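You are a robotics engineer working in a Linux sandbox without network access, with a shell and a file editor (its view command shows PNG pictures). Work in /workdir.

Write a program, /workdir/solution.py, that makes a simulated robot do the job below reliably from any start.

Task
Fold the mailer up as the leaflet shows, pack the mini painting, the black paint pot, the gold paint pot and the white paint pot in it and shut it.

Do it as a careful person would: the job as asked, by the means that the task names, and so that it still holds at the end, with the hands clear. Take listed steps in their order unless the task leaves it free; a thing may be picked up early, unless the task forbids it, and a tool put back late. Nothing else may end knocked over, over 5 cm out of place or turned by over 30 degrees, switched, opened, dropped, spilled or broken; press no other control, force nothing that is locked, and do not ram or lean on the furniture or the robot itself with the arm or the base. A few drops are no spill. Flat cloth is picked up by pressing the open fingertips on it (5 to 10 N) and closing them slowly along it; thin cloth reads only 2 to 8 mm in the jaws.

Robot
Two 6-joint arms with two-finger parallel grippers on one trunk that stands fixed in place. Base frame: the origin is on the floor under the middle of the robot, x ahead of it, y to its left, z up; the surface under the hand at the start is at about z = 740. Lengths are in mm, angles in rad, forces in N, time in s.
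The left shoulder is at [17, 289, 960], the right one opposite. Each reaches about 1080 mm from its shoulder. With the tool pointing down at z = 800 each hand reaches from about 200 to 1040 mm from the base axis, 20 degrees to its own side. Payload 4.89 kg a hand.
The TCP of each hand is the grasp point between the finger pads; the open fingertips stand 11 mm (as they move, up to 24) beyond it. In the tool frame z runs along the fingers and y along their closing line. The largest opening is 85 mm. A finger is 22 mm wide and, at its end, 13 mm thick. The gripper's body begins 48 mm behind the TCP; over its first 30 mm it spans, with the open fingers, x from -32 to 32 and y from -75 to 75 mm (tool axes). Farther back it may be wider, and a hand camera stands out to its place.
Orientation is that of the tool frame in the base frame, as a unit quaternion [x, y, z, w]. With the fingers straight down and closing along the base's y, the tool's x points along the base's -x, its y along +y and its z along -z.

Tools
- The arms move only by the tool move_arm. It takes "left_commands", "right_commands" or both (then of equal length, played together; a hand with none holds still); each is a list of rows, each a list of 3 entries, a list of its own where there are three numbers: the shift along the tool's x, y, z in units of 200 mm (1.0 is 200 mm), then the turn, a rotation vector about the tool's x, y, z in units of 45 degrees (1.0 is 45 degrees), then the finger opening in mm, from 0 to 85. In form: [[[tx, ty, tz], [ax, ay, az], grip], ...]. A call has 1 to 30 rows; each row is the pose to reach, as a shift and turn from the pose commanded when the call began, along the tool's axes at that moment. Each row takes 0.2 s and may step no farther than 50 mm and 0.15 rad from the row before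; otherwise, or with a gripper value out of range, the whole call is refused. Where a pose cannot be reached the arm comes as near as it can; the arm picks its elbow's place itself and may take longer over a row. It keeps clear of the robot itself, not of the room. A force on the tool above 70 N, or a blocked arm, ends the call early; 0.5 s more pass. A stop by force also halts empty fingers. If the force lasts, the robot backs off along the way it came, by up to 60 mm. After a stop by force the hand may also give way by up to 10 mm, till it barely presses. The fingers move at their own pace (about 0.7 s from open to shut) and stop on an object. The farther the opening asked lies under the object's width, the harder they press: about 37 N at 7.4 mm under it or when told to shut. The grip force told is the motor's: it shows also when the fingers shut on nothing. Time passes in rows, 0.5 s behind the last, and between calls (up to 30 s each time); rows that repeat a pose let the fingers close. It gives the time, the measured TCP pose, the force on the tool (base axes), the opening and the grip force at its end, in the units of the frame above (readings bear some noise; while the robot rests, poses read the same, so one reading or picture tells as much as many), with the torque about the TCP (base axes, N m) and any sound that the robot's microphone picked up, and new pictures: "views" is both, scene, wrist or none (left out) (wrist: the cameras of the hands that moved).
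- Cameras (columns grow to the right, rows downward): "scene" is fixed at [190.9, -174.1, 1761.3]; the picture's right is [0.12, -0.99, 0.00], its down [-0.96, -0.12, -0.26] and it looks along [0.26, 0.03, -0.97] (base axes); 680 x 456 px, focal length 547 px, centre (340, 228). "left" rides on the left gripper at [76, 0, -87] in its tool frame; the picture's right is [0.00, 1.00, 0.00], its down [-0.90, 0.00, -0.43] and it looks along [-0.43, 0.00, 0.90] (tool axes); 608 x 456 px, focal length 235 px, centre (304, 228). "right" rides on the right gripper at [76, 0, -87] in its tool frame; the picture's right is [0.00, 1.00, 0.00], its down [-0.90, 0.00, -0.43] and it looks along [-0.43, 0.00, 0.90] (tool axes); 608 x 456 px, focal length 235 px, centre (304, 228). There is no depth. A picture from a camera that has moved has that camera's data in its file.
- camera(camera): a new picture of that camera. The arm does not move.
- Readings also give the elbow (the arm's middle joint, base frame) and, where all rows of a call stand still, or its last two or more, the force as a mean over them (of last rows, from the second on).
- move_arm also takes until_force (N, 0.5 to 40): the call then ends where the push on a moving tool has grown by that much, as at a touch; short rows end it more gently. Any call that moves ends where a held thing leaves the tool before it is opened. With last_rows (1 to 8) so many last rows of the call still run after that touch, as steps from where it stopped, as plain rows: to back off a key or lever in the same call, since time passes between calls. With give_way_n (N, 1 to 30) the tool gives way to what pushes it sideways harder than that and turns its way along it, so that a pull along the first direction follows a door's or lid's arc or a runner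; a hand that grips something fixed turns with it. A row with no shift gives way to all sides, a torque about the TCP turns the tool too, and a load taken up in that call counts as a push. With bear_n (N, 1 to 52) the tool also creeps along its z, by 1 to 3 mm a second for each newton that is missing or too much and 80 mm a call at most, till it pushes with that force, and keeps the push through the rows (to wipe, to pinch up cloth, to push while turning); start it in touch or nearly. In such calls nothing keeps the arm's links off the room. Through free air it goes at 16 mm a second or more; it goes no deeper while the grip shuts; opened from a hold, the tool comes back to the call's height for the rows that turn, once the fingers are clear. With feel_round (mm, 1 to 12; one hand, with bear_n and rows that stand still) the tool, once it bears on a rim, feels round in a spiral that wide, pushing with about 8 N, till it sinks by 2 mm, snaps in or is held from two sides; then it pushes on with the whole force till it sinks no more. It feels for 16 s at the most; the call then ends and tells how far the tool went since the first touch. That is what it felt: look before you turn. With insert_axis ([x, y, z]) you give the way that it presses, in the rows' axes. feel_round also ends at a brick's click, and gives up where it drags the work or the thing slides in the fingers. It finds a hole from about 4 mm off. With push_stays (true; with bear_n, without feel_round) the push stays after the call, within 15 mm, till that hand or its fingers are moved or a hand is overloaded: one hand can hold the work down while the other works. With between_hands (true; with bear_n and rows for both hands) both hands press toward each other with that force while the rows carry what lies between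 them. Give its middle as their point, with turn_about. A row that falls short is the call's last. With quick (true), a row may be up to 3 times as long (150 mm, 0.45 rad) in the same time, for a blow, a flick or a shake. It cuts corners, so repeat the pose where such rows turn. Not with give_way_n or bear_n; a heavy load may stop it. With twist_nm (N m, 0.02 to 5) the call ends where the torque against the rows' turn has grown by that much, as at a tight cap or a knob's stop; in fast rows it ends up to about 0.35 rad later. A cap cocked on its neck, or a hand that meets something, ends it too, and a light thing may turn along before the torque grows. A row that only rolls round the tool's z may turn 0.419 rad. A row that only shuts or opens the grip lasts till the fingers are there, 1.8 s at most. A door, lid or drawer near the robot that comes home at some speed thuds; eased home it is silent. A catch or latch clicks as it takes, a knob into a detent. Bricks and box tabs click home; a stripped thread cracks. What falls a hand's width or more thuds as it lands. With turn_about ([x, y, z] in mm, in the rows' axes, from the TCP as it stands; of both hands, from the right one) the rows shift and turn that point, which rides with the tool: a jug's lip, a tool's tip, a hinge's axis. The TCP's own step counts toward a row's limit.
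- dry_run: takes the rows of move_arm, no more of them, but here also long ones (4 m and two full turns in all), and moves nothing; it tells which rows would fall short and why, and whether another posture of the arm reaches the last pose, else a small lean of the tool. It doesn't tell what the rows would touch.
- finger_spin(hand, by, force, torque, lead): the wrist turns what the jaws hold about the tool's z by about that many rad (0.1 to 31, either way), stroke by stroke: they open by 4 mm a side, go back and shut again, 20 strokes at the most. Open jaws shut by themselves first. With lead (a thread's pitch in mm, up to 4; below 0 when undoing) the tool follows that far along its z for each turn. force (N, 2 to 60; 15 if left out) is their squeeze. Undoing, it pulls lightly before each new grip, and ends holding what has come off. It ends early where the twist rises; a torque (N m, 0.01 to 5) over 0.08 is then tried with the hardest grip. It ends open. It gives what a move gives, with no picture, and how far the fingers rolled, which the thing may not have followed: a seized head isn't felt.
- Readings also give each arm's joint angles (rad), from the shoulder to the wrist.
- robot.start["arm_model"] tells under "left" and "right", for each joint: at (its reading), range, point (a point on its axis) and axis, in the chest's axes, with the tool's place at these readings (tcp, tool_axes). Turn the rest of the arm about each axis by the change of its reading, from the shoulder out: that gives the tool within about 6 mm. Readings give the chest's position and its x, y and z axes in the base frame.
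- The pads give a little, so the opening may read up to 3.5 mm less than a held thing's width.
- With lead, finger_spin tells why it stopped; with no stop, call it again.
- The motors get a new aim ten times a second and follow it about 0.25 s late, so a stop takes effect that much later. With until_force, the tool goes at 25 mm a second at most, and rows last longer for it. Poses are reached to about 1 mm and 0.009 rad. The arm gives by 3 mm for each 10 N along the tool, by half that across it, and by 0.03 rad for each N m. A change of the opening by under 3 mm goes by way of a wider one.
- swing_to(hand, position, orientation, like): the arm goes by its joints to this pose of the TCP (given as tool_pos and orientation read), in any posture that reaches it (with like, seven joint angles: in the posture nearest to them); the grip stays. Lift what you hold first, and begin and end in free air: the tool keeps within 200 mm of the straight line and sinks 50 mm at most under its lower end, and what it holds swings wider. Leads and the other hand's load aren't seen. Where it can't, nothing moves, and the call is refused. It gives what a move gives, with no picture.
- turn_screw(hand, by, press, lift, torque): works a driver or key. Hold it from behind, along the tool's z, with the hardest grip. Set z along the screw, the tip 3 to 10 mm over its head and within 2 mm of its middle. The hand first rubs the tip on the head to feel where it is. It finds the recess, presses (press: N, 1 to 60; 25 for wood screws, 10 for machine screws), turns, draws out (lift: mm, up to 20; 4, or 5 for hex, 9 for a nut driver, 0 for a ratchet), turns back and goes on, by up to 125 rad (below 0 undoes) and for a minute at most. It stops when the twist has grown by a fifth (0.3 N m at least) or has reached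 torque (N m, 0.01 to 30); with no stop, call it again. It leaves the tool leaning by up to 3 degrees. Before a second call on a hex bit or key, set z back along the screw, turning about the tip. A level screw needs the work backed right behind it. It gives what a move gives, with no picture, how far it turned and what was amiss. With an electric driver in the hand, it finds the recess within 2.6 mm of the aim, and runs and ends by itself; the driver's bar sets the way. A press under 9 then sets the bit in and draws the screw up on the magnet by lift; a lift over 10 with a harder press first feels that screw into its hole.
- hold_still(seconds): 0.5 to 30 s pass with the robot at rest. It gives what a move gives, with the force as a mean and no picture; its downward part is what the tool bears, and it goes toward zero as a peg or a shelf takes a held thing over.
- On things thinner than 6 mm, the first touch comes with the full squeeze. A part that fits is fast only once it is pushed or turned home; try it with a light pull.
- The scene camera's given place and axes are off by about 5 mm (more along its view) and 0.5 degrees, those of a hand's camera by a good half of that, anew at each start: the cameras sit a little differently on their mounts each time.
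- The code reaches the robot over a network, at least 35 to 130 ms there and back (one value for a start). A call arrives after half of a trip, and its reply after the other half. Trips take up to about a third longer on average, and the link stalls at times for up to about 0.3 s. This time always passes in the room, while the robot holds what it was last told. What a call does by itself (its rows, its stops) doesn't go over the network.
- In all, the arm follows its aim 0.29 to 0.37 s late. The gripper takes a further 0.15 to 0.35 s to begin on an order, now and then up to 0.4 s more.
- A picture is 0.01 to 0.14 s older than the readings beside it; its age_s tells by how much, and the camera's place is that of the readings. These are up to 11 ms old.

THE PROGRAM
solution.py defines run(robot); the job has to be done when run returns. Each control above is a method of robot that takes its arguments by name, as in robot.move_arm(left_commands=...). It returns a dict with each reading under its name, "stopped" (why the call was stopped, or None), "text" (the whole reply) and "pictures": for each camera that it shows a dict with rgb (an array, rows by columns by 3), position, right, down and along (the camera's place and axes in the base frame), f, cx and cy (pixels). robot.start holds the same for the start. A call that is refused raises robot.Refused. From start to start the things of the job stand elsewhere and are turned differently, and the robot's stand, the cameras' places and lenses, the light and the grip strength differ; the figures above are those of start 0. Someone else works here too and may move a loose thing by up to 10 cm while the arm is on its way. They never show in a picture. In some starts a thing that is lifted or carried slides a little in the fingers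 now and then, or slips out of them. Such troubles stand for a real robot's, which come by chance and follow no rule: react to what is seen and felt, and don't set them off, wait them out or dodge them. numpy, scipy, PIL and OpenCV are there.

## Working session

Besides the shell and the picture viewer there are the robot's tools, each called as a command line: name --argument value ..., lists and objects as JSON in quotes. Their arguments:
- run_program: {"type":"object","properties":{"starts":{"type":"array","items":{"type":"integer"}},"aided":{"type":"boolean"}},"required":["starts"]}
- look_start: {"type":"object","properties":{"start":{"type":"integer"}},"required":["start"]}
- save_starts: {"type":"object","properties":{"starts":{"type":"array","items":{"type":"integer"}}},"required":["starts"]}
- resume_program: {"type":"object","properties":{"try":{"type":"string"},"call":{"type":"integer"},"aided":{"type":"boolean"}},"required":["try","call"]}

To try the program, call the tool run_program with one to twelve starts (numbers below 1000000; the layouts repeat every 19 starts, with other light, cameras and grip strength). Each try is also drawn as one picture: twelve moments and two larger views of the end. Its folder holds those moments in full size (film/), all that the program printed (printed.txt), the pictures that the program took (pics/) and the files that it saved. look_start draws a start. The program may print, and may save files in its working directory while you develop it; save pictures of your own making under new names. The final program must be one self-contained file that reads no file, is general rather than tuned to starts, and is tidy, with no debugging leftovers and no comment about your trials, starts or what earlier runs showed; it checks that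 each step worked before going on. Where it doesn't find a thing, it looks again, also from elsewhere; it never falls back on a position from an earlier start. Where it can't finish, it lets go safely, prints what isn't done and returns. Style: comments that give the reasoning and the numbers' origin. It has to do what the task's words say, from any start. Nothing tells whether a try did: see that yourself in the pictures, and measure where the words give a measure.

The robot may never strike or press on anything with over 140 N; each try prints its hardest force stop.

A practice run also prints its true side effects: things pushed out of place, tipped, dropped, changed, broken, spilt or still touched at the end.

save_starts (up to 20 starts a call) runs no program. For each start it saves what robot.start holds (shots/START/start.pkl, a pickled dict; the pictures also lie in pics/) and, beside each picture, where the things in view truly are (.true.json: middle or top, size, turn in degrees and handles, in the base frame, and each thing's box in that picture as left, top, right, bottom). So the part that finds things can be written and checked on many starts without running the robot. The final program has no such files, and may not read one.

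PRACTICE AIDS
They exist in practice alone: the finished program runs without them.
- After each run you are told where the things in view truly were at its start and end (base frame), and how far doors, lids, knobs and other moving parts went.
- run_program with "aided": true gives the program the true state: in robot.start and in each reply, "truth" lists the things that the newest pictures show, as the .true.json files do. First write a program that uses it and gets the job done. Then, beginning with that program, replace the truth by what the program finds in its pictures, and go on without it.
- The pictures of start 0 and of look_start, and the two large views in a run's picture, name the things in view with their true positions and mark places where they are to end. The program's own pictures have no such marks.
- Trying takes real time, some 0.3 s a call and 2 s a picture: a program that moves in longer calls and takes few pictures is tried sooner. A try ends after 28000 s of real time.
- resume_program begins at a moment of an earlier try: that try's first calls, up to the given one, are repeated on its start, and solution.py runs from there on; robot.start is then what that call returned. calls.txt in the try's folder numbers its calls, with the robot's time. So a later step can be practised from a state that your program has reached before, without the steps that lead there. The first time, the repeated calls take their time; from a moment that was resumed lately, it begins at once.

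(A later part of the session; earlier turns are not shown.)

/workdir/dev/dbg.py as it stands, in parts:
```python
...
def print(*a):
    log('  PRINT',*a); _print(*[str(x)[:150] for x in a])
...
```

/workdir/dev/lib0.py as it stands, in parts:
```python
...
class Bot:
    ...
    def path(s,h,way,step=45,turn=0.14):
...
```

View /workdir/tmp/in.png

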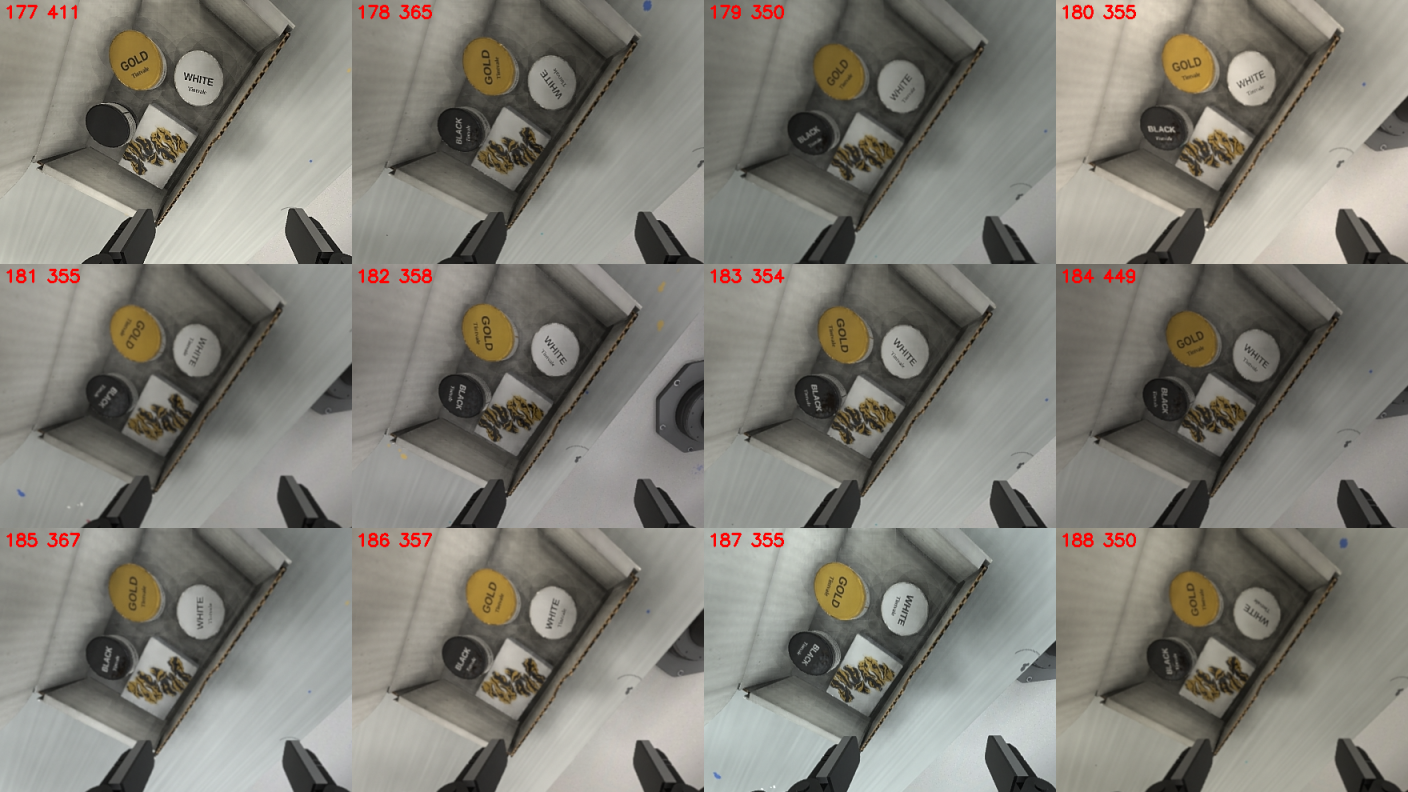

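```bash
cd /workdir && python3 - <<'EOF'
import cv2,numpy as np,glob,re,os
rows=[]
for run,lo,hi in (('177',262,372),('184',236,420)):
    fs=sorted(f for f in glob.glob(f'runs/072_start{run}/pics/*_right.png') if lo<=int(os.path.basename(f)[:3])<=hi)
    print(run,[os.path.basename(f)[:3] for f in fs])
    ims=[]
    for f in fs[:30]:
        im=cv2.resize(cv2.imread(f),None,fx=0.5,fy=0.5,interpolation=cv2.INTER_AREA); cv2.putText(im,os.path.basename(f)[:3],(5,20),0,0.6,(0,0,255),2); ims.append(im)
    while len(ims)%6: ims.append(ims[0]*0)
    cv2.imwrite(f'tmp/a{run}.png',np.vstack([np.hstack(ims[i:i+6]) for i in range(0,len(ims),6)]))
EOF
```

```text
177 ['263', '267', '269', '279', '282', '284', '289', '297', '301', '305', '308', '312', '314', '326', '329', '334', '345', '354', '358', '360', '366']
184 ['236', '238', '243', '255', '264', '268', '270', '276', '287', '296', '300', '302', '308', '315', '319', '324', '327', '330', '333', '336', '339', '341', '343', '356', '358', '361', '365', '368', '371', '374', '377', '380', '382', '384', '397', '399', '404', '416', '420']
```

View /workdir/tmp/a177.png

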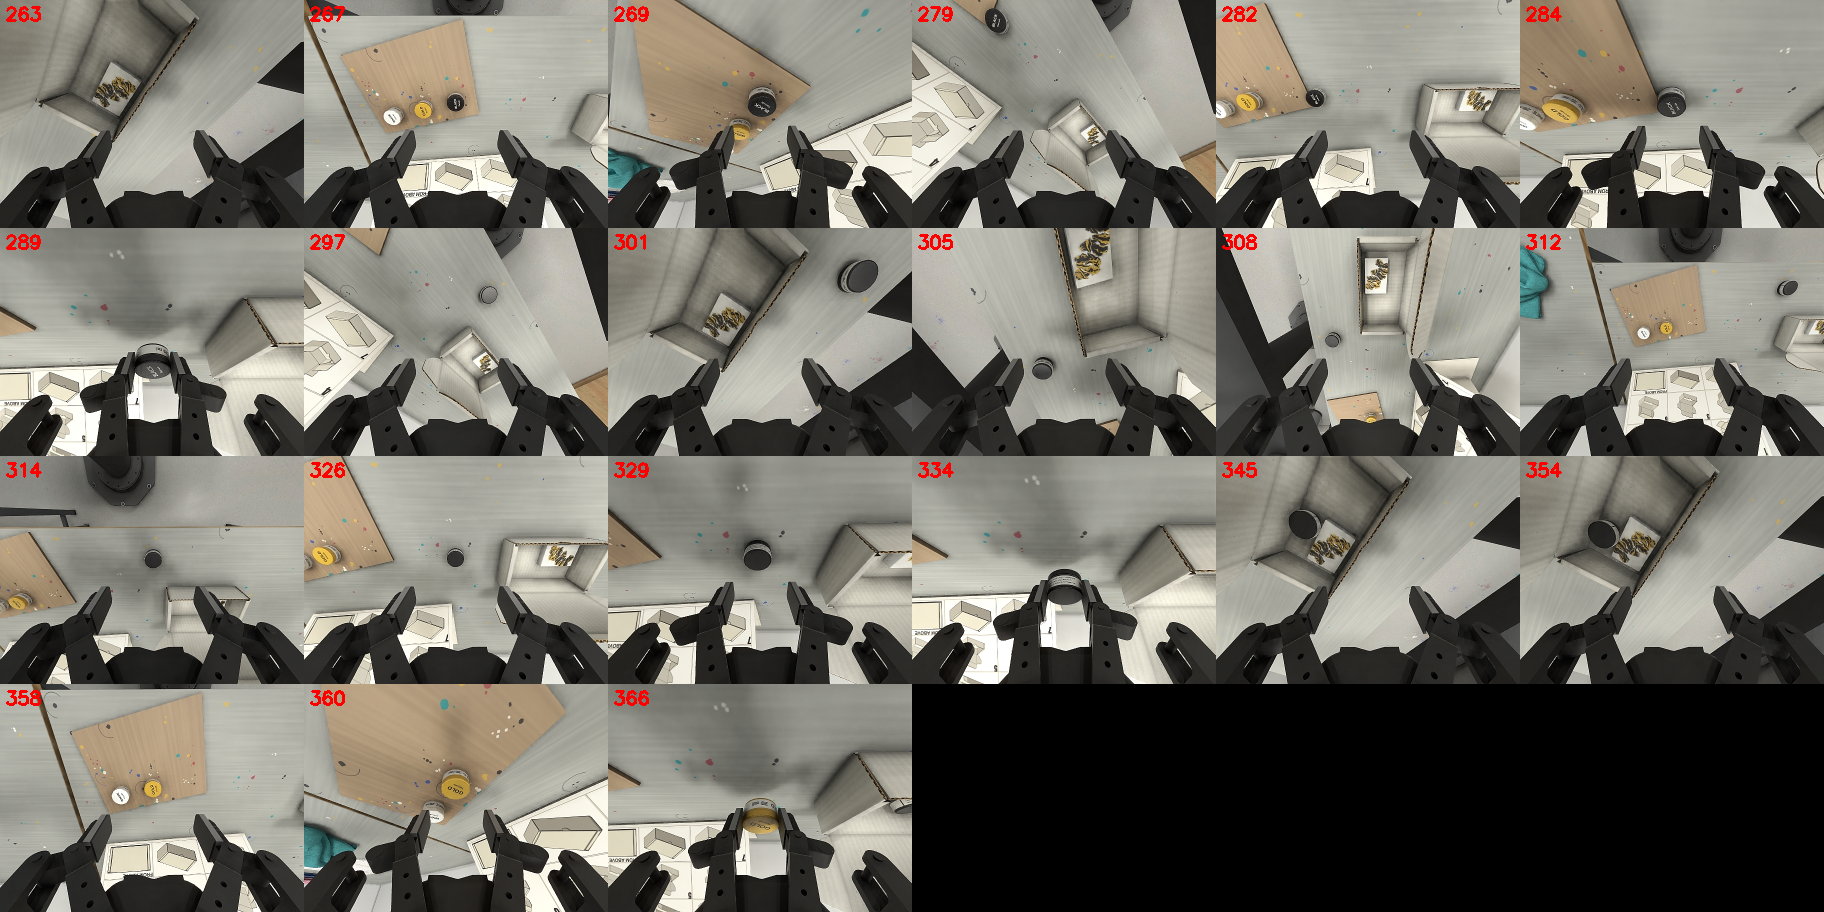

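View /workdir/tmp/a184.png

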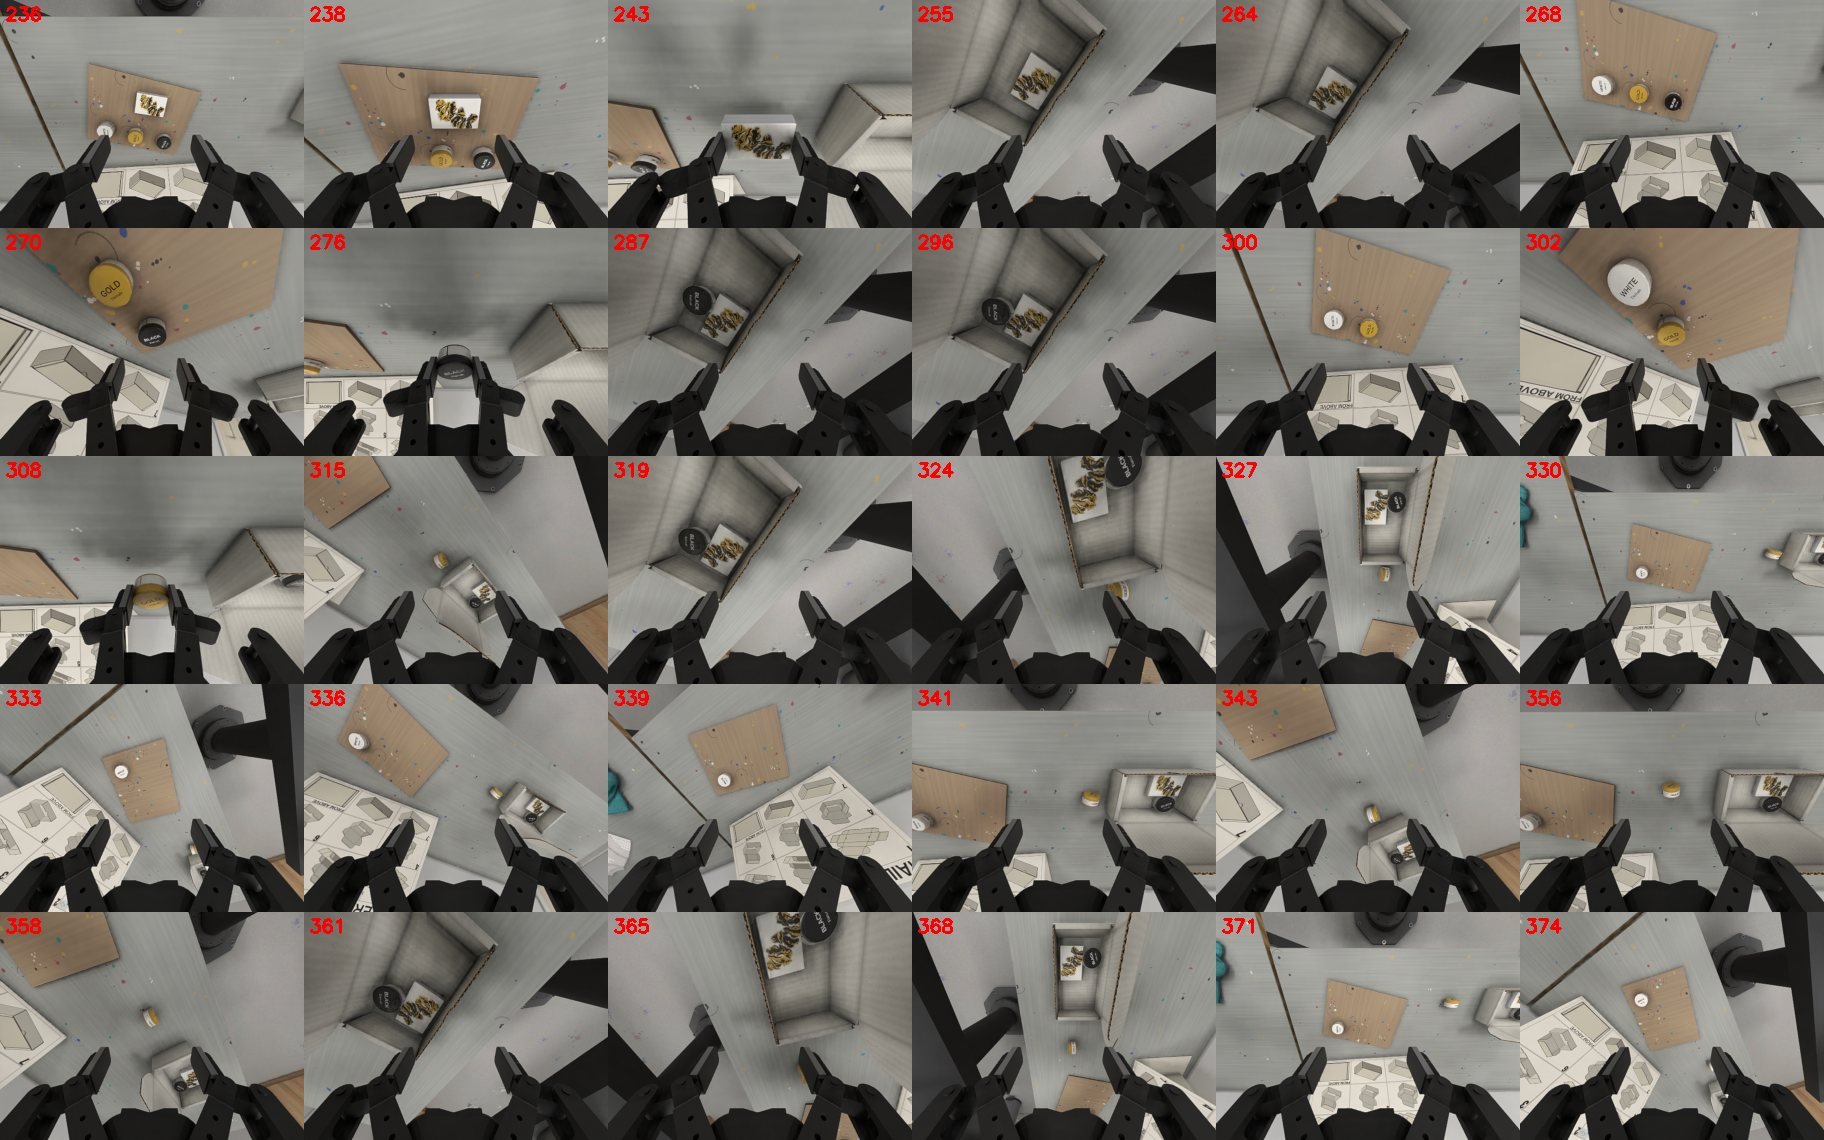

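```bash
cd /workdir && sed -n 258,460p src/b_vision.py; cat src/*.py | cmp - solution.py && echo same; grep -n -i "start [0-9]\|trial\|earlier\|debug\|todo" solution.py; grep -n "print(" solution.py; python3 -m pyflakes solution.py 2>&1 | head -5
```

```text
    """The state with the crease at the angle that the pictures support best."""
    angles, moving = np.arange(-16, 116, 2), MODEL.family(crease)
    # Each edge point counts for or against; a bonus of two points settles a tie in favour of what is expected.
    merit = 2 * np.exp(-((angles - state[3 + CREASES.index(crease)]) / 12) ** 2)
    for view in views:
        found = [view.edges(bent(state, crease, angle), 1.5) for angle in angles]
        others = ~moving & np.any([shows for shows, *_ in found], axis=0)
        for k, (shows, _, _, pixels, _, clarity) in enumerate(found):
            # A step that another edge of the mailer can explain is no evidence.
            apart = cdist(pixels[shows & moving], pixels[others]).min(axis=1, initial=99) > 3.5
            merit[k] += np.sum((clarity[shows & moving] - 0.45) * apart)
    return bent(state, crease, angles[merit.argmax()])


def fit(views, state, unsure=()):
    """The state drawn onto the pictures, with the `unsure` creases at any angle, and the share of it borne out."""
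    def slack():
        # A crease that has been bent springs back by a few degrees more or less; one that has not lies flat.
        return np.r_[5, 5, 2, np.where(np.abs(state[3:]) > 5, 3.0, 1.0)]
    if "lid" in unsure:
        # The lid hides the tray as it comes down, so its own edges say too little: each angle is fitted as a whole.
        return max((fit(views, bent(state, "lid", angle)) for angle in range(90, -1, -10)), key=itemgetter(1))
    state = refine(views, state, slack())
    for crease in unsure:
        state = scan(views, state, crease)
    if unsure:
        state = refine(views, state, slack(), (4, 3, 2))
    shown, found = agreement(views, state, reach=2)
    return state, found / max(shown, 60)


def search(views, state, far, spin, count=4):
    """The likeliest places of the mailer within `far` mm and `spin` degrees.

    Each view is laid on the table's plane, with a map of its steps for every 30 degrees of their direction, and each
    edge point of the model votes with the map of its own direction. `refine` bridges the grid of 5 mm and 3 degrees.
    """
    step, half = 2.0, far + 330.0
    shifts = np.arange(-far, far + 1, 5.0)
    yaws = state[2] + np.arange(-spin, spin + 1, 3.0)
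    merit = np.zeros((len(yaws), len(shifts), len(shifts)), np.float32)
    for view in views:
        level = cv2.GaussianBlur(view.plan(view.level, state, half, TABLE, step), (0, 0), 0.7)
        known = cv2.erode(view.plan(view.free, state, half, TABLE, step), np.ones((5, 5))) > 0.9
        along_x, along_y = np.gradient(level)
        maps = []
        for way in range(0, 360, 30):
            drop, across = -along_x * cos(way) - along_y * sin(way), along_x * sin(way) - along_y * cos(way)
            clarity = np.clip((drop - 1.5 * np.abs(across) - 0.01) / 0.02, 0, 1) * known
            maps.append(np.where(known, cv2.blur(cv2.dilate(clarity, np.ones((4, 4))), (3, 3)) - 0.35, 0))
        for k, yaw in enumerate(yaws):
            _, points, normals, shows, _ = MODEL.seen_from(np.r_[state[:2], yaw, state[3:]], view.eye)
            chosen = np.flatnonzero(shows & (points[:, 2] < TABLE + 65))[::2]
            for point, normal in zip(points[chosen], normals[chosen]):
                scale = (view.eye[2] - TABLE) / (view.eye[2] - point[2])
                spots = (view.eye + scale * (point - view.eye))[:2, None] - state[:2, None] + scale * shifts
                rows, columns = np.rint((spots + half) / step).astype(int).clip(0, len(level) - 1)
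                merit[k] += maps[round(np.degrees(np.arctan2(normal[1], normal[0])) / 30) % 12][rows][:, columns]
    places = []
    for _ in range(count):
        k, row, column = np.unravel_index(merit.argmax(), merit.shape)
        places.append(np.r_[state[0] + shifts[row], state[1] + shifts[column], yaws[k], state[3:]])
        merit[max(k - 2, 0):k + 3, max(row - 2, 0):row + 3, max(column - 2, 0):column + 3] = -np.inf
    return places


def table_edge(views, mailer):
    """The x of the table's front edge: the longest line along y, off the mailer, that the views put in one place."""
    step, half, merit = 2.0, 400, 0.0
    middle = mailer.origin[0] - half - 20, 50
    axis = np.arange(-half, half + step / 2, step)
    ground = np.stack(np.meshgrid(middle[0] + axis, middle[1] + axis, [TABLE], indexing="ij"), -1).reshape(-1, 3)
    bare = (MODEL.panel_at(mailer.local(ground)[:, :2]) < 0).reshape(len(axis), -1)
    for view in views:
        colour = np.log(view.plan(cv2.GaussianBlur(view.rgb, (0, 0), 0.7), middle, half, TABLE, step) + 10)
        along_x, along_y = (np.abs(slope).max(axis=2) for slope in np.gradient(cv2.blur(colour, (7, 1)), axis=(0, 1)))
        known = cv2.erode(view.plan(view.free, middle, half, TABLE, step) * bare, np.ones((9, 9))) > 0.9
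        line = np.clip((along_x - 2 * along_y - 0.008) / 0.02, 0, 1) * known
        merit += np.sqrt(cv2.dilate(line.astype(np.float32), np.ones((7, 1))).mean(axis=1))
    return middle[0] + axis[np.argmax(cv2.blur(merit, (1, 5)))]


class Good:
    """A thing to pack, known by its top face.

    `tone` weighs red, green and blue so that the face stands out from what is round it. `shares` are the least parts
    of the face that are dark, warm, golden or pale; lettering and sheen take up the rest.
    """

    def __init__(self, name, size, height, tone, shares):
        self.name, self.size, self.height, self.tone, self.shares = name, size, height, np.float32(tone), shares
        self.width, self.round = size[1], size[0] == size[1]
        self.frame = self.berth = None

    def outline(self, yaw):
        """Points round the top face and their outward normals."""
        if self.round:
            normals = np.array([heading(a) for a in range(0, 360, 12)])
            return normals[:, :2] * self.width / 2, normals[:, :2]
        normals = np.repeat([heading(a) for a in range(0, 360, 90)], 7, axis=0)
        along = np.tile(np.linspace(-0.85, 0.85, 7), 4)[:, None]
        points = (normals + normals[:, [1, 0, 2]] * along) * [*self.size, 0] / 2
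        return (points @ turn(UP, yaw).T)[:, :2], (normals @ turn(UP, yaw).T)[:, :2]

    def match(self, view, frame, far, yaws, step, straddle):
        """The best place of the top face within `far` mm of `frame`, and the share of its outline that shows."""
        # 48 is the painting's half diagonal and the `straddle`, the distance to each side at which a step is taken.
        inner, outer = round(far / step), round(48 / step)
        top, count = frame.origin[2] + self.height, 2 * inner + 1

        def plan(image):
            return view.plan(np.float32(image), frame.origin, (inner + outer) * step, top, step)

        def shifted(image, by):
            row, column = np.rint(np.divide(by, step)).astype(int) + outer
            return image[row:row + count, column:column + count]
        tone = np.where(plan(np.ones_like(view.level)) > 0.99, plan(np.log(view.rgb + 10) @ self.tone), np.nan)
        grey, warmth = plan(view.rgb.mean(axis=2)) / view.white, plan(view.warmth)
        window = (round(0.7 * self.width / step),) * 2
        fits = np.ones((count, count), bool)
        kinds = {"dark": grey < 0.7, "pale": (grey > 0.65) & (warmth < 0.15),
                 "warm": warmth > 0.2, "golden": warmth > 0.5}
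        for kind, share in self.shares.items():
            fits &= shifted(cv2.blur(np.float32(kinds[kind]), window), (0, 0)) >= share
        best = 0.0, frame
        for yaw in yaws:
            steps = [shifted(tone, point - straddle * normal) - shifted(tone, point + straddle * normal)
                     for point, normal in zip(*self.outline(yaw))]
            merit = np.nan_to_num(np.tanh(np.array(steps) / 0.12)).clip(0).mean(axis=0) * fits
            row, column = np.unravel_index(merit.argmax(), merit.shape)
            if merit[row, column] > best[0]:
                best = merit[row, column], Frame(frame.origin + step * np.array([row - inner, column - inner, 0]), yaw)
        return best

    def find(self, views, frame, far):
        """Its frame (the middle of its foot) and the view that shows it best, or None."""
        yaws = [0] if self.round else range(0, 180, 6)
        rough = [(*self.match(view, frame, far, yaws, 2.0, 2.0), view) for view in views]
        merit, frame, view = max(rough, key=itemgetter(0))
        # A corner of the tray or of the board can stand for three quarters of an outline. Where the place is all but
        # known there is no such chance, and less will do.
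        if merit < (0.78 if far > 20 else 0.6):
            return None
        return self.match(view, frame, 4, [0] if self.round else frame.yaw + np.arange(-5, 6), 0.5, 1.0)[1], view

    def on_board(self, view, frame):
        """Whether the ground round it is the brown board rather than the grey table."""
        ring = frame.origin + np.array([heading(a) for a in range(0, 360, 10)]) * (np.hypot(*self.size) / 2 + 4)
        pixels = view.pixels(ring)
        usable = view.usable(pixels)
        return np.sum(usable & (view.sample(view.warmth, pixels[None])[0] > 0.17)) >= 0.3 * usable.sum()


def make_goods():
    """The goods in the order of packing: the painting needs the empty tray for the fingers at its ends."""
    return [Good("mini painting", (50, 70), 17, (0.4, 0.3, 0.3), {"warm": 0.06, "pale": 0.15}),
            Good("black paint pot", (40, 40), 23, (-0.3, -0.3, -0.3), {"dark": 0.6}),
            Good("gold paint pot", (40, 40), 23, (1, 0, -1), {"golden": 0.6}),
            Good("white paint pot", (40, 40), 23, (0, 0, 1), {"pale": 0.7})]


class Fallen:
    """A good that has tumbled onto its narrow side, a pot onto its barrel or the painting onto an edge.

    It is known by its silhouette. Its frame's x runs through its thickness, the way in which it may lean on a wall by
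    `tilt`, and its `width` lies along y.
    """

    def __init__(self, good, width, length, tilt):
        turns, radius = (range(0, 360, 20), 0.5) if good.round else (range(45, 360, 90), 0.5 ** 0.5)
        corners = np.array([[end * good.height, width * radius * cos(a), length * radius * sin(a)]
                            for a, end in product(turns, (0.5, -0.5))]) @ turn([0, 1, 0], tilt).T
        self.width, self.height, self.frame = width, np.ptp(corners[:, 2]), None
        self.corners = corners + self.height / 2 * UP

    def shares(self, view, frame, shifts, straddle):
        """For each small shift from `frame`, the share of the silhouette at which the colour steps to plain ground."""
        hull = cv2.convexHull(np.float32(view.pixels(frame.world(self.corners))))[:, 0]
        hull = np.r_[hull, hull[:1]]
        lengths = np.r_[0, np.linalg.norm(np.diff(hull, axis=0), axis=1).cumsum()]
        rim = np.transpose([np.interp(np.linspace(0, lengths[-1], 33), lengths, column) for column in hull.T])
        normals = np.diff(rim, axis=0)[:, ::-1] * [1, -1] / (lengths[-1] / 32)
        middle = frame.origin + self.height / 2 * UP
        points = (rim[1:] + rim[:-1]) / 2 + (view.pixels(middle + shifts) - view.pixels(middle))[:, None]
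        colours = [np.log(view.sample(view.rgb, points + k * straddle * normals) + 10) for k in (-1, 1, 3)]
        step, unrest = np.abs(np.diff(colours, axis=0)).max(axis=-1)
        return np.tanh((step - unrest) / 0.12).clip(0).mean(axis=1)

    def find(self, views, guesses):
        """Takes the frame, within 12 mm and 10 degrees of a guess, that all views bear out best. Tells how well."""
        def best(frames, reach, straddle):
            shifts = np.array([[x, y, 0] for x, y in product(np.linspace(-reach, reach, 7), repeat=2)])
            shares = np.array([np.mean([self.shares(view, frame, shifts, straddle) for view in views], axis=0)
                               for frame in frames])
            k, shift = np.unravel_index(shares.argmax(), shares.shape)
            self.frame = Frame(frames[k].origin + shifts[shift], frames[k].yaw)
            return shares.max()
        best(guesses, 10.5, 3.0)
        return best([Frame(self.frame.origin, self.frame.yaw + spin) for spin in range(-10, 11, 2)], 3.0, 2.0)
same
879:                print(f"The {hand} hand cannot back off: {trouble}")
888:            print(f"Setback: {trouble}.")
1227:        print("The tabs were not heard to click.")
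1695:            print(f"Not done: {', '.join(name for name, _ in stages[index:])} ({trouble}).")
1698:        print(f"The mailer is folded and shut. Not confirmed to be in it: {', '.join(sorted(job.unseen))}.")
1700:        print("The mailer is folded, packed and shut.")
python3.13: No module named pyflakes
```

run_program --starts '[189,190,191,192,193,194,195,196,197,198,199,200]'

```text
start 189: the program ran to its end; ended at 815 s after 405 calls; force stops 0; side effects: none; picture: runs/073_start189/film.png
truly, at the start (base frame, mm): mailer middle [437.0, 237.0, 741.0], turned -59.0 degrees; mini painting middle [474.0, -228.0, 754.0], turned -109.0 degrees; mailer inside top [440.0, 239.0, 743.0], turned -59.0 degrees; black paint pot middle [455.0, -117.0, 758.0], turned -121.0 degrees; gold paint pot middle [527.0, -147.0, 758.0], turned -112.0 degrees; white paint pot middle [599.0, -177.0, 758.0], turned -103.0 degrees; mailer leaflet middle [782.0, -174.0, 873.0], turned -91.0 degrees; mailer right lid wing middle [623.0, 231.0, 741.0], turned to 0.0 degrees (shut 90.0, open 0.0); mailer right back ear middle [560.0, 182.0, 741.0], turned to 0.0 degrees (shut 90.0, open 0.0); mailer lid middle [572.0, 316.0, 741.0], turned to -0.0 degrees (shut 90.0, open 0.0); mailer tuck flap middle [635.0, 354.0, 741.0], turned to -0.0 degrees (shut 90.0, open 0.0); mailer back wall middle [505.0, 277.0, 741.0], turned to -0.0 degrees (shut 90.0, open 0.0); mailer right outer wall middle [497.0, 135.0, 741.0], turned to -0.0 degrees (shut 90.0, open 0.0); mailer right wall top middle [513.0, 108.0, 741.0], turned to -0.0 degrees (shut 90.0, open 0.0); mailer right inner wall middle [528.0, 82.0, 741.0], turned to -0.0 degrees (shut 90.0, open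 0.0); small goods board middle [509.0, -194.0, 743.0], turned -113.0 degrees
truly, at the end (base frame, mm): mailer left wall top middle [506.0, 433.0, 797.0], turned to 86.6 degrees (shut 90.0, open 0.0); mailer right wall top middle [506.0, 257.0, 797.0], turned to 89.3 degrees (shut 90.0, open 0.0); mailer left lid wing middle [508.0, 424.0, 774.0], turned to 91.6 degrees (shut 90.0, open 0.0); mailer right lid wing middle [508.0, 266.0, 774.0], turned to 92.4 degrees (shut 90.0, open 0.0); mailer left outer wall middle [506.0, 436.0, 769.0], turned to 89.5 degrees (shut 90.0, open 0.0); mailer right outer wall middle [506.0, 254.0, 769.0], turned to 89.5 degrees (shut 90.0, open 0.0); mailer left inner wall middle [506.0, 429.0, 770.0], turned to 92.6 degrees (shut 90.0, open 0.0); mailer right inner wall middle [506.0, 261.0, 770.0], turned to 89.9 degrees (shut 90.0, open 0.0); mailer lid middle [508.0, 345.0, 794.0], turned to 92.5 degrees (shut 90.0, open 0.0); mailer front wall middle [455.0, 345.0, 769.0], turned to 90.4 degrees (shut 90.0, open 0.0); mailer back wall middle [558.0, 345.0, 769.0], turned to 90.1 degrees (shut 90.0, open 0.0)
truly, parts that move: mailer right lid wing turns from 90 (shut) to 0 (open) degrees: 0 at the start, 0 to 157.3 on the way, 92.4 at the end; mailer right back ear turns from 90 (shut) to 0 (open) degrees: 0 at the start, -12.1 to 166.3 on the way, 89.4 at the end; mailer lid turns from 90 (shut) to 0 (open) degrees: -0 at the start, -2.6 to 92.6 on the way, 92.5 at the end; mailer tuck flap turns from 90 (shut) to 0 (open) degrees: -0 at the start, -0 to 116.5 on the way, 86.9 at the end; mailer back wall turns from 90 (shut) to 0 (open) degrees: -0 at the start, -0 to 148.2 on the way, 90.1 at the end; mailer right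 outer wall turns from 90 (shut) to 0 (open) degrees: -0 at the start, -0 to 90.8 on the way, 89.5 at the end; mailer right wall top turns from 90 (shut) to 0 (open) degrees: -0 at the start, -0 to 97.3 on the way, 89.3 at the end; mailer right inner wall turns from 90 (shut) to 0 (open) degrees: -0 at the start, -0 to 109.3 on the way, 89.9 at the end
The mailer is folded, packed and shut.

start 190: the program ran to its end; ended at 871 s after 419 calls; force stops 0; side effects: none; picture: runs/073_start190/film.png
truly, at the start (base frame, mm): mailer middle [519.0, 117.0, 741.0], turned -112.0 degrees; mini painting middle [540.0, -307.0, 754.0], turned -49.0 degrees; mailer inside top [522.0, 115.0, 743.0], turned -112.0 degrees; black paint pot middle [434.0, -268.0, 758.0], turned -61.0 degrees; gold paint pot middle [496.0, -221.0, 758.0], turned -52.0 degrees; white paint pot middle [558.0, -174.0, 758.0], turned -43.0 degrees; mailer left outer wall middle [562.0, 227.0, 741.0], turned to -0.0 degrees (shut 90.0, open 0.0); mailer left front ear middle [487.0, 247.0, 741.0], turned to -0.0 degrees (shut 90.0, open 0.0); mailer left wall top middle [574.0, 255.0, 741.0], turned to -0.0 degrees (shut 90.0, open 0.0); mailer front wall middle [445.0, 146.0, 741.0], turned to 0.0 degrees (shut 90.0, open 0.0); mailer left back ear middle [631.0, 190.0, 741.0], turned to 0.0 degrees (shut 90.0, open 0.0); mailer back wall middle [592.0, 87.0, 741.0], turned to -0.0 degrees (shut 90.0, open 0.0); mailer left inner wall middle [585.0, 283.0, 741.0], turned to -0.0 degrees (shut 90.0, open 0.0); mailer left lid wing middle [701.0, 151.0, 741.0], turned to 0.0 degrees (shut 90.0, open 0.0); mailer lid middle [664.0, 59.0, 741.0], turned to -0.0 degrees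 (shut 90.0, open 0.0); mailer right outer wall middle [475.0, 7.0, 741.0], turned to -0.0 degrees (shut 90.0, open 0.0)
truly, at the end (base frame, mm): mailer left wall top middle [512.0, 421.0, 797.0], turned to 87.2 degrees (shut 90.0, open 0.0); mailer right wall top middle [511.0, 246.0, 797.0], turned to 85.5 degrees (shut 90.0, open 0.0); mailer left lid wing middle [515.0, 412.0, 774.0], turned to 92.1 degrees (shut 90.0, open 0.0); mailer right lid wing middle [514.0, 254.0, 774.0], turned to 91.6 degrees (shut 90.0, open 0.0); mailer left outer wall middle [512.0, 424.0, 769.0], turned to 89.5 degrees (shut 90.0, open 0.0); mailer right outer wall middle [511.0, 242.0, 769.0], turned to 89.5 degrees (shut 90.0, open 0.0); mailer left inner wall middle [512.0, 417.0, 770.0], turned to 92.0 degrees (shut 90.0, open 0.0); mailer right inner wall middle [511.0, 249.0, 770.0], turned to 93.7 degrees (shut 90.0, open 0.0); mailer lid middle [514.0, 333.0, 794.0], turned to 93.4 degrees (shut 90.0, open 0.0); mailer front wall middle [461.0, 334.0, 769.0], turned to 91.4 degrees (shut 90.0, open 0.0); mailer tuck flap middle [464.0, 334.0, 768.0], turned to 85.9 degrees (shut 90.0, open 0.0); mailer back wall middle [563.0, 333.0, 769.0], turned to 89.2 degrees (shut 90.0, open 0.0)
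truly, parts that move: mailer left outer wall turns from 90 (shut) to 0 (open) degrees: -0 at the start, -0.2 to 90.7 on the way, 89.5 at the end; mailer left front ear turns from 90 (shut) to 0 (open) degrees: -0 at the start, -13.9 to 167.4 on the way, 89.5 at the end; mailer left wall top turns from 90 (shut) to 0 (open) degrees: -0 at the start, -0 to 95.7 on the way, 87.2 at the end; mailer front wall turns from 90 (shut) to 0 (open) degrees: 0 at the start, 0 to 141.4 on the way, 91.4 at the end; mailer left back ear turns from 90 (shut) to 0 (open) degrees: 0 at the start, -31.8 to 165.1 on the way, 89.4 at the end; mailer back wall turns from 90 (shut) to 0 (open) degrees: -0 at the start, -0.1 to 149.2 on the way, 89.2 at the end; mailer left inner wall turns from 90 (shut) to 0 (open) degrees: -0 at the start, -0 to 100.5 on the way, 92 at the end; mailer left lid wing turns from 90 (shut) to 0 (open) degrees: 0 at the start, 0 to 156.9 on the way, 92.1 at the end
Setback: the fingers landed on something beside the mini painting.
The mailer is folded, packed and shut.

start 191: the program ran to its end; ended at 819 s after 398 calls; force stops 0; side effects: none; picture: runs/073_start191/film.png
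truly, at the start (base frame, mm): mailer middle [579.0, 161.0, 741.0], turned -60.0 degrees; mini painting middle [497.0, -165.0, 754.0], turned -7.0 degrees; mailer inside top [583.0, 164.0, 743.0], turned -60.0 degrees; black paint pot middle [392.0, -206.0, 758.0], turned -19.0 degrees; gold paint pot middle [407.0, -129.0, 758.0], turned -10.0 degrees; white paint pot middle [422.0, -53.0, 758.0], turned -1.0 degrees; mailer leaflet middle [727.0, -283.0, 873.0], turned -84.0 degrees; mailer left outer wall middle [520.0, 264.0, 741.0], turned to -0.0 degrees (shut 90.0, open 0.0); mailer left back ear middle [591.0, 295.0, 741.0], turned to 0.0 degrees (shut 90.0, open 0.0); mailer left wall top middle [504.0, 291.0, 741.0], turned to -0.0 degrees (shut 90.0, open 0.0); mailer back wall middle [648.0, 201.0, 741.0], turned to -0.0 degrees (shut 90.0, open 0.0); mailer left inner wall middle [489.0, 317.0, 741.0], turned to -0.0 degrees (shut 90.0, open 0.0); mailer left front ear middle [457.0, 218.0, 741.0], turned to -0.0 degrees (shut 90.0, open 0.0); mailer left lid wing middle [665.0, 326.0, 741.0], turned to 0.0 degrees (shut 90.0, open 0.0); mailer front wall middle [511.0, 122.0, 741.0], turned to 0.0 degrees (shut 90.0, open 0.0); mailer lid middle [715.0, 240.0, 741.0], turned to -0.0 degrees (shut 90.0, open 0.0)
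truly, at the end (base frame, mm): mailer right wall top middle [506.0, 244.0, 797.0], turned to 88.1 degrees (shut 90.0, open 0.0); mailer left wall top middle [509.0, 420.0, 796.0], turned to 92.9 degrees (shut 90.0, open 0.0); mailer right lid wing middle [509.0, 253.0, 774.0], turned to 91.9 degrees (shut 90.0, open 0.0); mailer left lid wing middle [511.0, 411.0, 774.0], turned to 91.7 degrees (shut 90.0, open 0.0); mailer right outer wall middle [506.0, 241.0, 769.0], turned to 89.5 degrees (shut 90.0, open 0.0); mailer left outer wall middle [509.0, 423.0, 769.0], turned to 89.5 degrees (shut 90.0, open 0.0); mailer right inner wall middle [506.0, 248.0, 770.0], turned to 91.2 degrees (shut 90.0, open 0.0); mailer left inner wall middle [509.0, 416.0, 769.0], turned to 86.4 degrees (shut 90.0, open 0.0); mailer lid middle [510.0, 332.0, 794.0], turned to 93.4 degrees (shut 90.0, open 0.0); mailer front wall middle [456.0, 333.0, 769.0], turned to 91.4 degrees (shut 90.0, open 0.0); mailer back wall middle [559.0, 331.0, 769.0], turned to 89.2 degrees (shut 90.0, open 0.0); small goods board middle [457.0, -137.0, 743.0], turned -11.0 degrees
truly, parts that move: mailer left outer wall turns from 90 (shut) to 0 (open) degrees: -0 at the start, -0.2 to 90.8 on the way, 89.5 at the end; mailer left back ear turns from 90 (shut) to 0 (open) degrees: 0 at the start, -31.8 to 165.6 on the way, 89.5 at the end; mailer left wall top turns from 90 (shut) to 0 (open) degrees: -0 at the start, -0 to 97.9 on the way, 92.9 at the end; mailer back wall turns from 90 (shut) to 0 (open) degrees: -0 at the start, -0 to 149.2 on the way, 89.2 at the end; mailer left inner wall turns from 90 (shut) to 0 (open) degrees: -0 at the start, -0 to 99.2 on the way, 86.4 at the end; mailer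 left front ear turns from 90 (shut) to 0 (open) degrees: -0 at the start, -23.4 to 170.1 on the way, 89.5 at the end; mailer left lid wing turns from 90 (shut) to 0 (open) degrees: 0 at the start, 0 to 155.9 on the way, 91.7 at the end; mailer front wall turns from 90 (shut) to 0 (open) degrees: 0 at the start, 0 to 144.7 on the way, 91.4 at the end
The mailer is folded, packed and shut.

start 192: the program ran to its end; ended at 834 s after 415 calls; force stops 0; side effects: none; picture: runs/073_start192/film.png
truly, at the start (base frame, mm): mailer middle [474.0, 134.0, 741.0], turned -70.0 degrees; mini painting middle [570.0, -275.0, 754.0], turned -71.0 degrees; mailer inside top [478.0, 135.0, 743.0], turned -70.0 degrees; black paint pot middle [488.0, -198.0, 758.0], turned -83.0 degrees; gold paint pot middle [564.0, -179.0, 758.0], turned -74.0 degrees; white paint pot middle [639.0, -159.0, 758.0], turned -65.0 degrees; mailer tuck flap middle [691.0, 212.0, 741.0], turned to -0.0 degrees (shut 90.0, open 0.0); mailer lid middle [621.0, 187.0, 741.0], turned to -0.0 degrees (shut 90.0, open 0.0); mailer right lid wing middle [656.0, 94.0, 741.0], turned to 0.0 degrees (shut 90.0, open 0.0); mailer back wall middle [549.0, 161.0, 741.0], turned to -0.0 degrees (shut 90.0, open 0.0); mailer left lid wing middle [588.0, 281.0, 741.0], turned to 0.0 degrees (shut 90.0, open 0.0); mailer right back ear middle [584.0, 57.0, 741.0], turned to 0.0 degrees (shut 90.0, open 0.0); small goods board middle [578.0, -227.0, 743.0], turned -75.0 degrees; mailer left back ear middle [510.0, 264.0, 741.0], turned to 0.0 degrees (shut 90.0, open 0.0); mailer right outer wall middle [514.0, 22.0, 741.0], turned to -0.0 degrees (shut 90.0, open 0.0); mailer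 right wall top middle [525.0, -7.0, 741.0], turned to -0.0 degrees (shut 90.0, open 0.0)
truly, at the end (base frame, mm): mailer left wall top middle [504.0, 429.0, 797.0], turned to 85.7 degrees (shut 90.0, open 0.0); mailer right wall top middle [507.0, 254.0, 797.0], turned to 84.5 degrees (shut 90.0, open 0.0); mailer left lid wing middle [507.0, 420.0, 774.0], turned to 92.3 degrees (shut 90.0, open 0.0); mailer left outer wall middle [504.0, 432.0, 769.0], turned to 89.5 degrees (shut 90.0, open 0.0); mailer left inner wall middle [504.0, 425.0, 770.0], turned to 93.5 degrees (shut 90.0, open 0.0); mailer right lid wing middle [510.0, 263.0, 774.0], turned to 92.5 degrees (shut 90.0, open 0.0); mailer right outer wall middle [507.0, 250.0, 769.0], turned to 89.5 degrees (shut 90.0, open 0.0); mailer right inner wall middle [507.0, 257.0, 770.0], turned to 94.8 degrees (shut 90.0, open 0.0); mailer lid middle [508.0, 341.0, 794.0], turned to 93.4 degrees (shut 90.0, open 0.0); mailer front wall middle [455.0, 341.0, 769.0], turned to 91.4 degrees (shut 90.0, open 0.0); mailer back wall middle [558.0, 342.0, 769.0], turned to 89.2 degrees (shut 90.0, open 0.0)
truly, parts that move: mailer tuck flap turns from 90 (shut) to 0 (open) degrees: -0 at the start, -0 to 116.8 on the way, 85.9 at the end; mailer lid turns from 90 (shut) to 0 (open) degrees: -0 at the start, -0 to 93.4 on the way, 93.4 at the end; mailer right lid wing turns from 90 (shut) to 0 (open) degrees: 0 at the start, 0 to 157.2 on the way, 92.5 at the end; mailer back wall turns from 90 (shut) to 0 (open) degrees: -0 at the start, -0 to 149.1 on the way, 89.2 at the end; mailer left lid wing turns from 90 (shut) to 0 (open) degrees: 0 at the start, 0 to 156.9 on the way, 92.3 at the end; mailer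 right back ear turns from 90 (shut) to 0 (open) degrees: 0 at the start, -14.1 to 165.2 on the way, 89.9 at the end; mailer left back ear turns from 90 (shut) to 0 (open) degrees: 0 at the start, -31.4 to 163.8 on the way, 89.4 at the end; mailer right outer wall turns from 90 (shut) to 0 (open) degrees: -0 at the start, -0 to 90.8 on the way, 89.5 at the end
Setback: stopped in row 15 (right hand): the held thing left the tool; the commanded pose is now the measured one.
The mailer is folded, packed and shut.

start 193: the program ran to its end; ended at 788 s after 398 calls; force stops 0; side effects: none; picture: runs/073_start193/film.png
truly, at the start (base frame, mm): mailer middle [463.0, 204.0, 741.0], turned -80.0 degrees; mini painting middle [501.0, -254.0, 754.0], turned -52.0 degrees; mailer inside top [467.0, 204.0, 743.0], turned -80.0 degrees; black paint pot middle [399.0, -208.0, 758.0], turned -64.0 degrees; gold paint pot middle [464.0, -165.0, 758.0], turned -55.0 degrees; white paint pot middle [529.0, -122.0, 758.0], turned -46.0 degrees; mailer lid middle [617.0, 230.0, 741.0], turned to -0.0 degrees (shut 90.0, open 0.0); mailer left lid wing middle [601.0, 328.0, 741.0], turned to 0.0 degrees (shut 90.0, open 0.0); mailer tuck flap middle [690.0, 242.0, 741.0], turned to -0.0 degrees (shut 90.0, open 0.0); mailer back wall middle [541.0, 217.0, 741.0], turned to -0.0 degrees (shut 90.0, open 0.0); mailer left back ear middle [521.0, 325.0, 741.0], turned to 0.0 degrees (shut 90.0, open 0.0); mailer right lid wing middle [634.0, 132.0, 741.0], turned to 0.0 degrees (shut 90.0, open 0.0); mailer right back ear middle [558.0, 108.0, 741.0], turned to 0.0 degrees (shut 90.0, open 0.0); mailer left outer wall middle [443.0, 321.0, 741.0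], turned to -0.0 degrees (shut 90.0, open 0.0); mailer leaflet middle [793.0, -171.0, 873.0], turned -93.0 degrees; mailer left wall top middle [438.0, 351.0, 741.0], turned to -0.0 degrees (shut 90.0, open 0.0)
truly, at the end (base frame, mm): mailer left wall top middle [506.0, 426.0, 797.0], turned to 84.0 degrees (shut 90.0, open 0.0); mailer right wall top middle [502.0, 251.0, 797.0], turned to 82.1 degrees (shut 90.0, open 0.0); mailer left lid wing middle [508.0, 417.0, 774.0], turned to 91.8 degrees (shut 90.0, open 0.0); mailer right lid wing middle [505.0, 259.0, 774.0], turned to 91.8 degrees (shut 90.0, open 0.0); mailer left outer wall middle [506.0, 429.0, 769.0], turned to 89.5 degrees (shut 90.0, open 0.0); mailer right outer wall middle [502.0, 247.0, 769.0], turned to 89.5 degrees (shut 90.0, open 0.0); mailer left inner wall middle [506.0, 422.0, 771.0], turned to 95.2 degrees (shut 90.0, open 0.0); mailer right inner wall middle [502.0, 255.0, 771.0], turned to 97.0 degrees (shut 90.0, open 0.0); mailer lid middle [506.0, 338.0, 794.0], turned to 93.4 degrees (shut 90.0, open 0.0); mailer front wall middle [453.0, 339.0, 769.0], turned to 91.4 degrees (shut 90.0, open 0.0); mailer tuck flap middle [456.0, 339.0, 768.0], turned to 85.9 degrees (shut 90.0, open 0.0); mailer back wall middle [556.0, 337.0, 769.0], turned to 89.2 degrees (shut 90.0, open 0.0)
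truly, parts that move: mailer lid turns from 90 (shut) to 0 (open) degrees: -0 at the start, -0 to 93.5 on the way, 93.4 at the end; mailer left lid wing turns from 90 (shut) to 0 (open) degrees: 0 at the start, 0 to 156.1 on the way, 91.8 at the end; mailer tuck flap turns from 90 (shut) to 0 (open) degrees: -0 at the start, -0 to 114.9 on the way, 85.9 at the end; mailer back wall turns from 90 (shut) to 0 (open) degrees: -0 at the start, -0 to 148.1 on the way, 89.2 at the end; mailer left back ear turns from 90 (shut) to 0 (open) degrees: 0 at the start, -27.8 to 168.1 on the way, 89.4 at the end; mailer right lid wing turns from 90 (shut) to 0 (open) degrees: 0 at the start, 0 to 156.2 on the way, 91.8 at the end; mailer right back ear turns from 90 (shut) to 0 (open) degrees: 0 at the start, -12 to 163.8 on the way, 89.5 at the end; mailer left outer wall turns from 90 (shut) to 0 (open) degrees: -0 at the start, -0.2 to 90.7 on the way, 89.5 at the end
The mailer is folded, packed and shut.

start 194: the program ran to its end; ended at 815 s after 400 calls; force stops 0; side effects: none; picture: runs/073_start194/film.png
truly, at the start (base frame, mm): mailer middle [423.0, 306.0, 741.0], turned -108.0 degrees; mini painting middle [483.0, -173.0, 754.0], turned 169.0 degrees; mailer inside top [426.0, 305.0, 743.0], turned -108.0 degrees; black paint pot middle [590.0, -139.0, 758.0], turned 157.0 degrees; gold paint pot middle [570.0, -215.0, 758.0], turned 166.0 degrees; white paint pot middle [550.0, -290.0, 758.0], turned 175.0 degrees; small goods board middle [521.0, -204.0, 743.0], turned 165.0 degrees; mailer right lid wing middle [540.0, 162.0, 741.0], turned to 0.0 degrees (shut 90.0, open 0.0); mailer right back ear middle [462.0, 177.0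, 741.0], turned to 0.0 degrees (shut 90.0, open 0.0); mailer lid middle [571.0, 257.0, 741.0], turned to -0.0 degrees (shut 90.0, open 0.0); mailer back wall middle [498.0, 281.0, 741.0], turned to -0.0 degrees (shut 90.0, open 0.0); mailer tuck flap middle [641.0, 234.0, 741.0], turned to -0.0 degrees (shut 90.0, open 0.0); mailer right outer wall middle [385.0, 193.0, 741.0], turned to -0.0 degrees (shut 90.0, open 0.0); mailer right wall top middle [376.0, 164.0, 741.0], turned to -0.0 degrees (shut 90.0, open 0.0); mailer right inner wall middle [366.0, 136.0, 741.0], turned to -0.0 degrees (shut 90.0, open 0.0); mailer left lid wing middle [603.0, 351.0, 741.0], turned to 0.0 degrees (shut 90.0, open 0.0)
truly, at the end (base frame, mm): mailer right wall top middle [515.0, 251.0, 797.0], turned to 85.3 degrees (shut 90.0, open 0.0); mailer left wall top middle [514.0, 427.0, 797.0], turned to 86.6 degrees (shut 90.0, open 0.0); mailer right lid wing middle [517.0, 260.0, 774.0], turned to 91.5 degrees (shut 90.0, open 0.0); mailer left lid wing middle [517.0, 418.0, 774.0], turned to 91.8 degrees (shut 90.0, open 0.0); mailer left outer wall middle [514.0, 430.0, 769.0], turned to 89.5 degrees (shut 90.0, open 0.0); mailer right outer wall middle [515.0, 248.0, 769.0], turned to 89.5 degrees (shut 90.0, open 0.0); mailer right inner wall middle [515.0, 255.0, 770.0], turned to 93.9 degrees (shut 90.0, open 0.0); mailer left inner wall middle [514.0, 423.0, 770.0], turned to 92.6 degrees (shut 90.0, open 0.0); mailer lid middle [517.0, 339.0, 794.0], turned to 93.4 degrees (shut 90.0, open 0.0); mailer front wall middle [463.0, 339.0, 769.0], turned to 91.4 degrees (shut 90.0, open 0.0); mailer back wall middle [566.0, 339.0, 769.0], turned to 89.2 degrees (shut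 90.0, open 0.0); mailer leaflet middle [788.0, -50.0, 873.0], turned -92.0 degrees
truly, parts that move: mailer right lid wing turns from 90 (shut) to 0 (open) degrees: 0 at the start, 0 to 156.6 on the way, 91.5 at the end; mailer right back ear turns from 90 (shut) to 0 (open) degrees: 0 at the start, -13.2 to 166 on the way, 89.4 at the end; mailer lid turns from 90 (shut) to 0 (open) degrees: -0 at the start, -0 to 93.5 on the way, 93.4 at the end; mailer back wall turns from 90 (shut) to 0 (open) degrees: -0 at the start, -0.1 to 148.9 on the way, 89.2 at the end; mailer tuck flap turns from 90 (shut) to 0 (open) degrees: -0 at the start, -0 to 118.8 on the way, 85.9 at the end; mailer right outer wall turns from 90 (shut) to 0 (open) degrees: -0 at the start, -0 to 90.7 on the way, 89.5 at the end; mailer right wall top turns from 90 (shut) to 0 (open) degrees: -0 at the start, -0 to 97.6 on the way, 85.3 at the end; mailer right inner wall turns from 90 (shut) to 0 (open) degrees: -0 at the start, -0 to 109.6 on the way, 93.9 at the end
The mailer is folded, packed and shut.

start 195: the program ran to its end; ended at 830 s after 398 calls; force stops 0; side effects: none; picture: runs/073_start195/film.png
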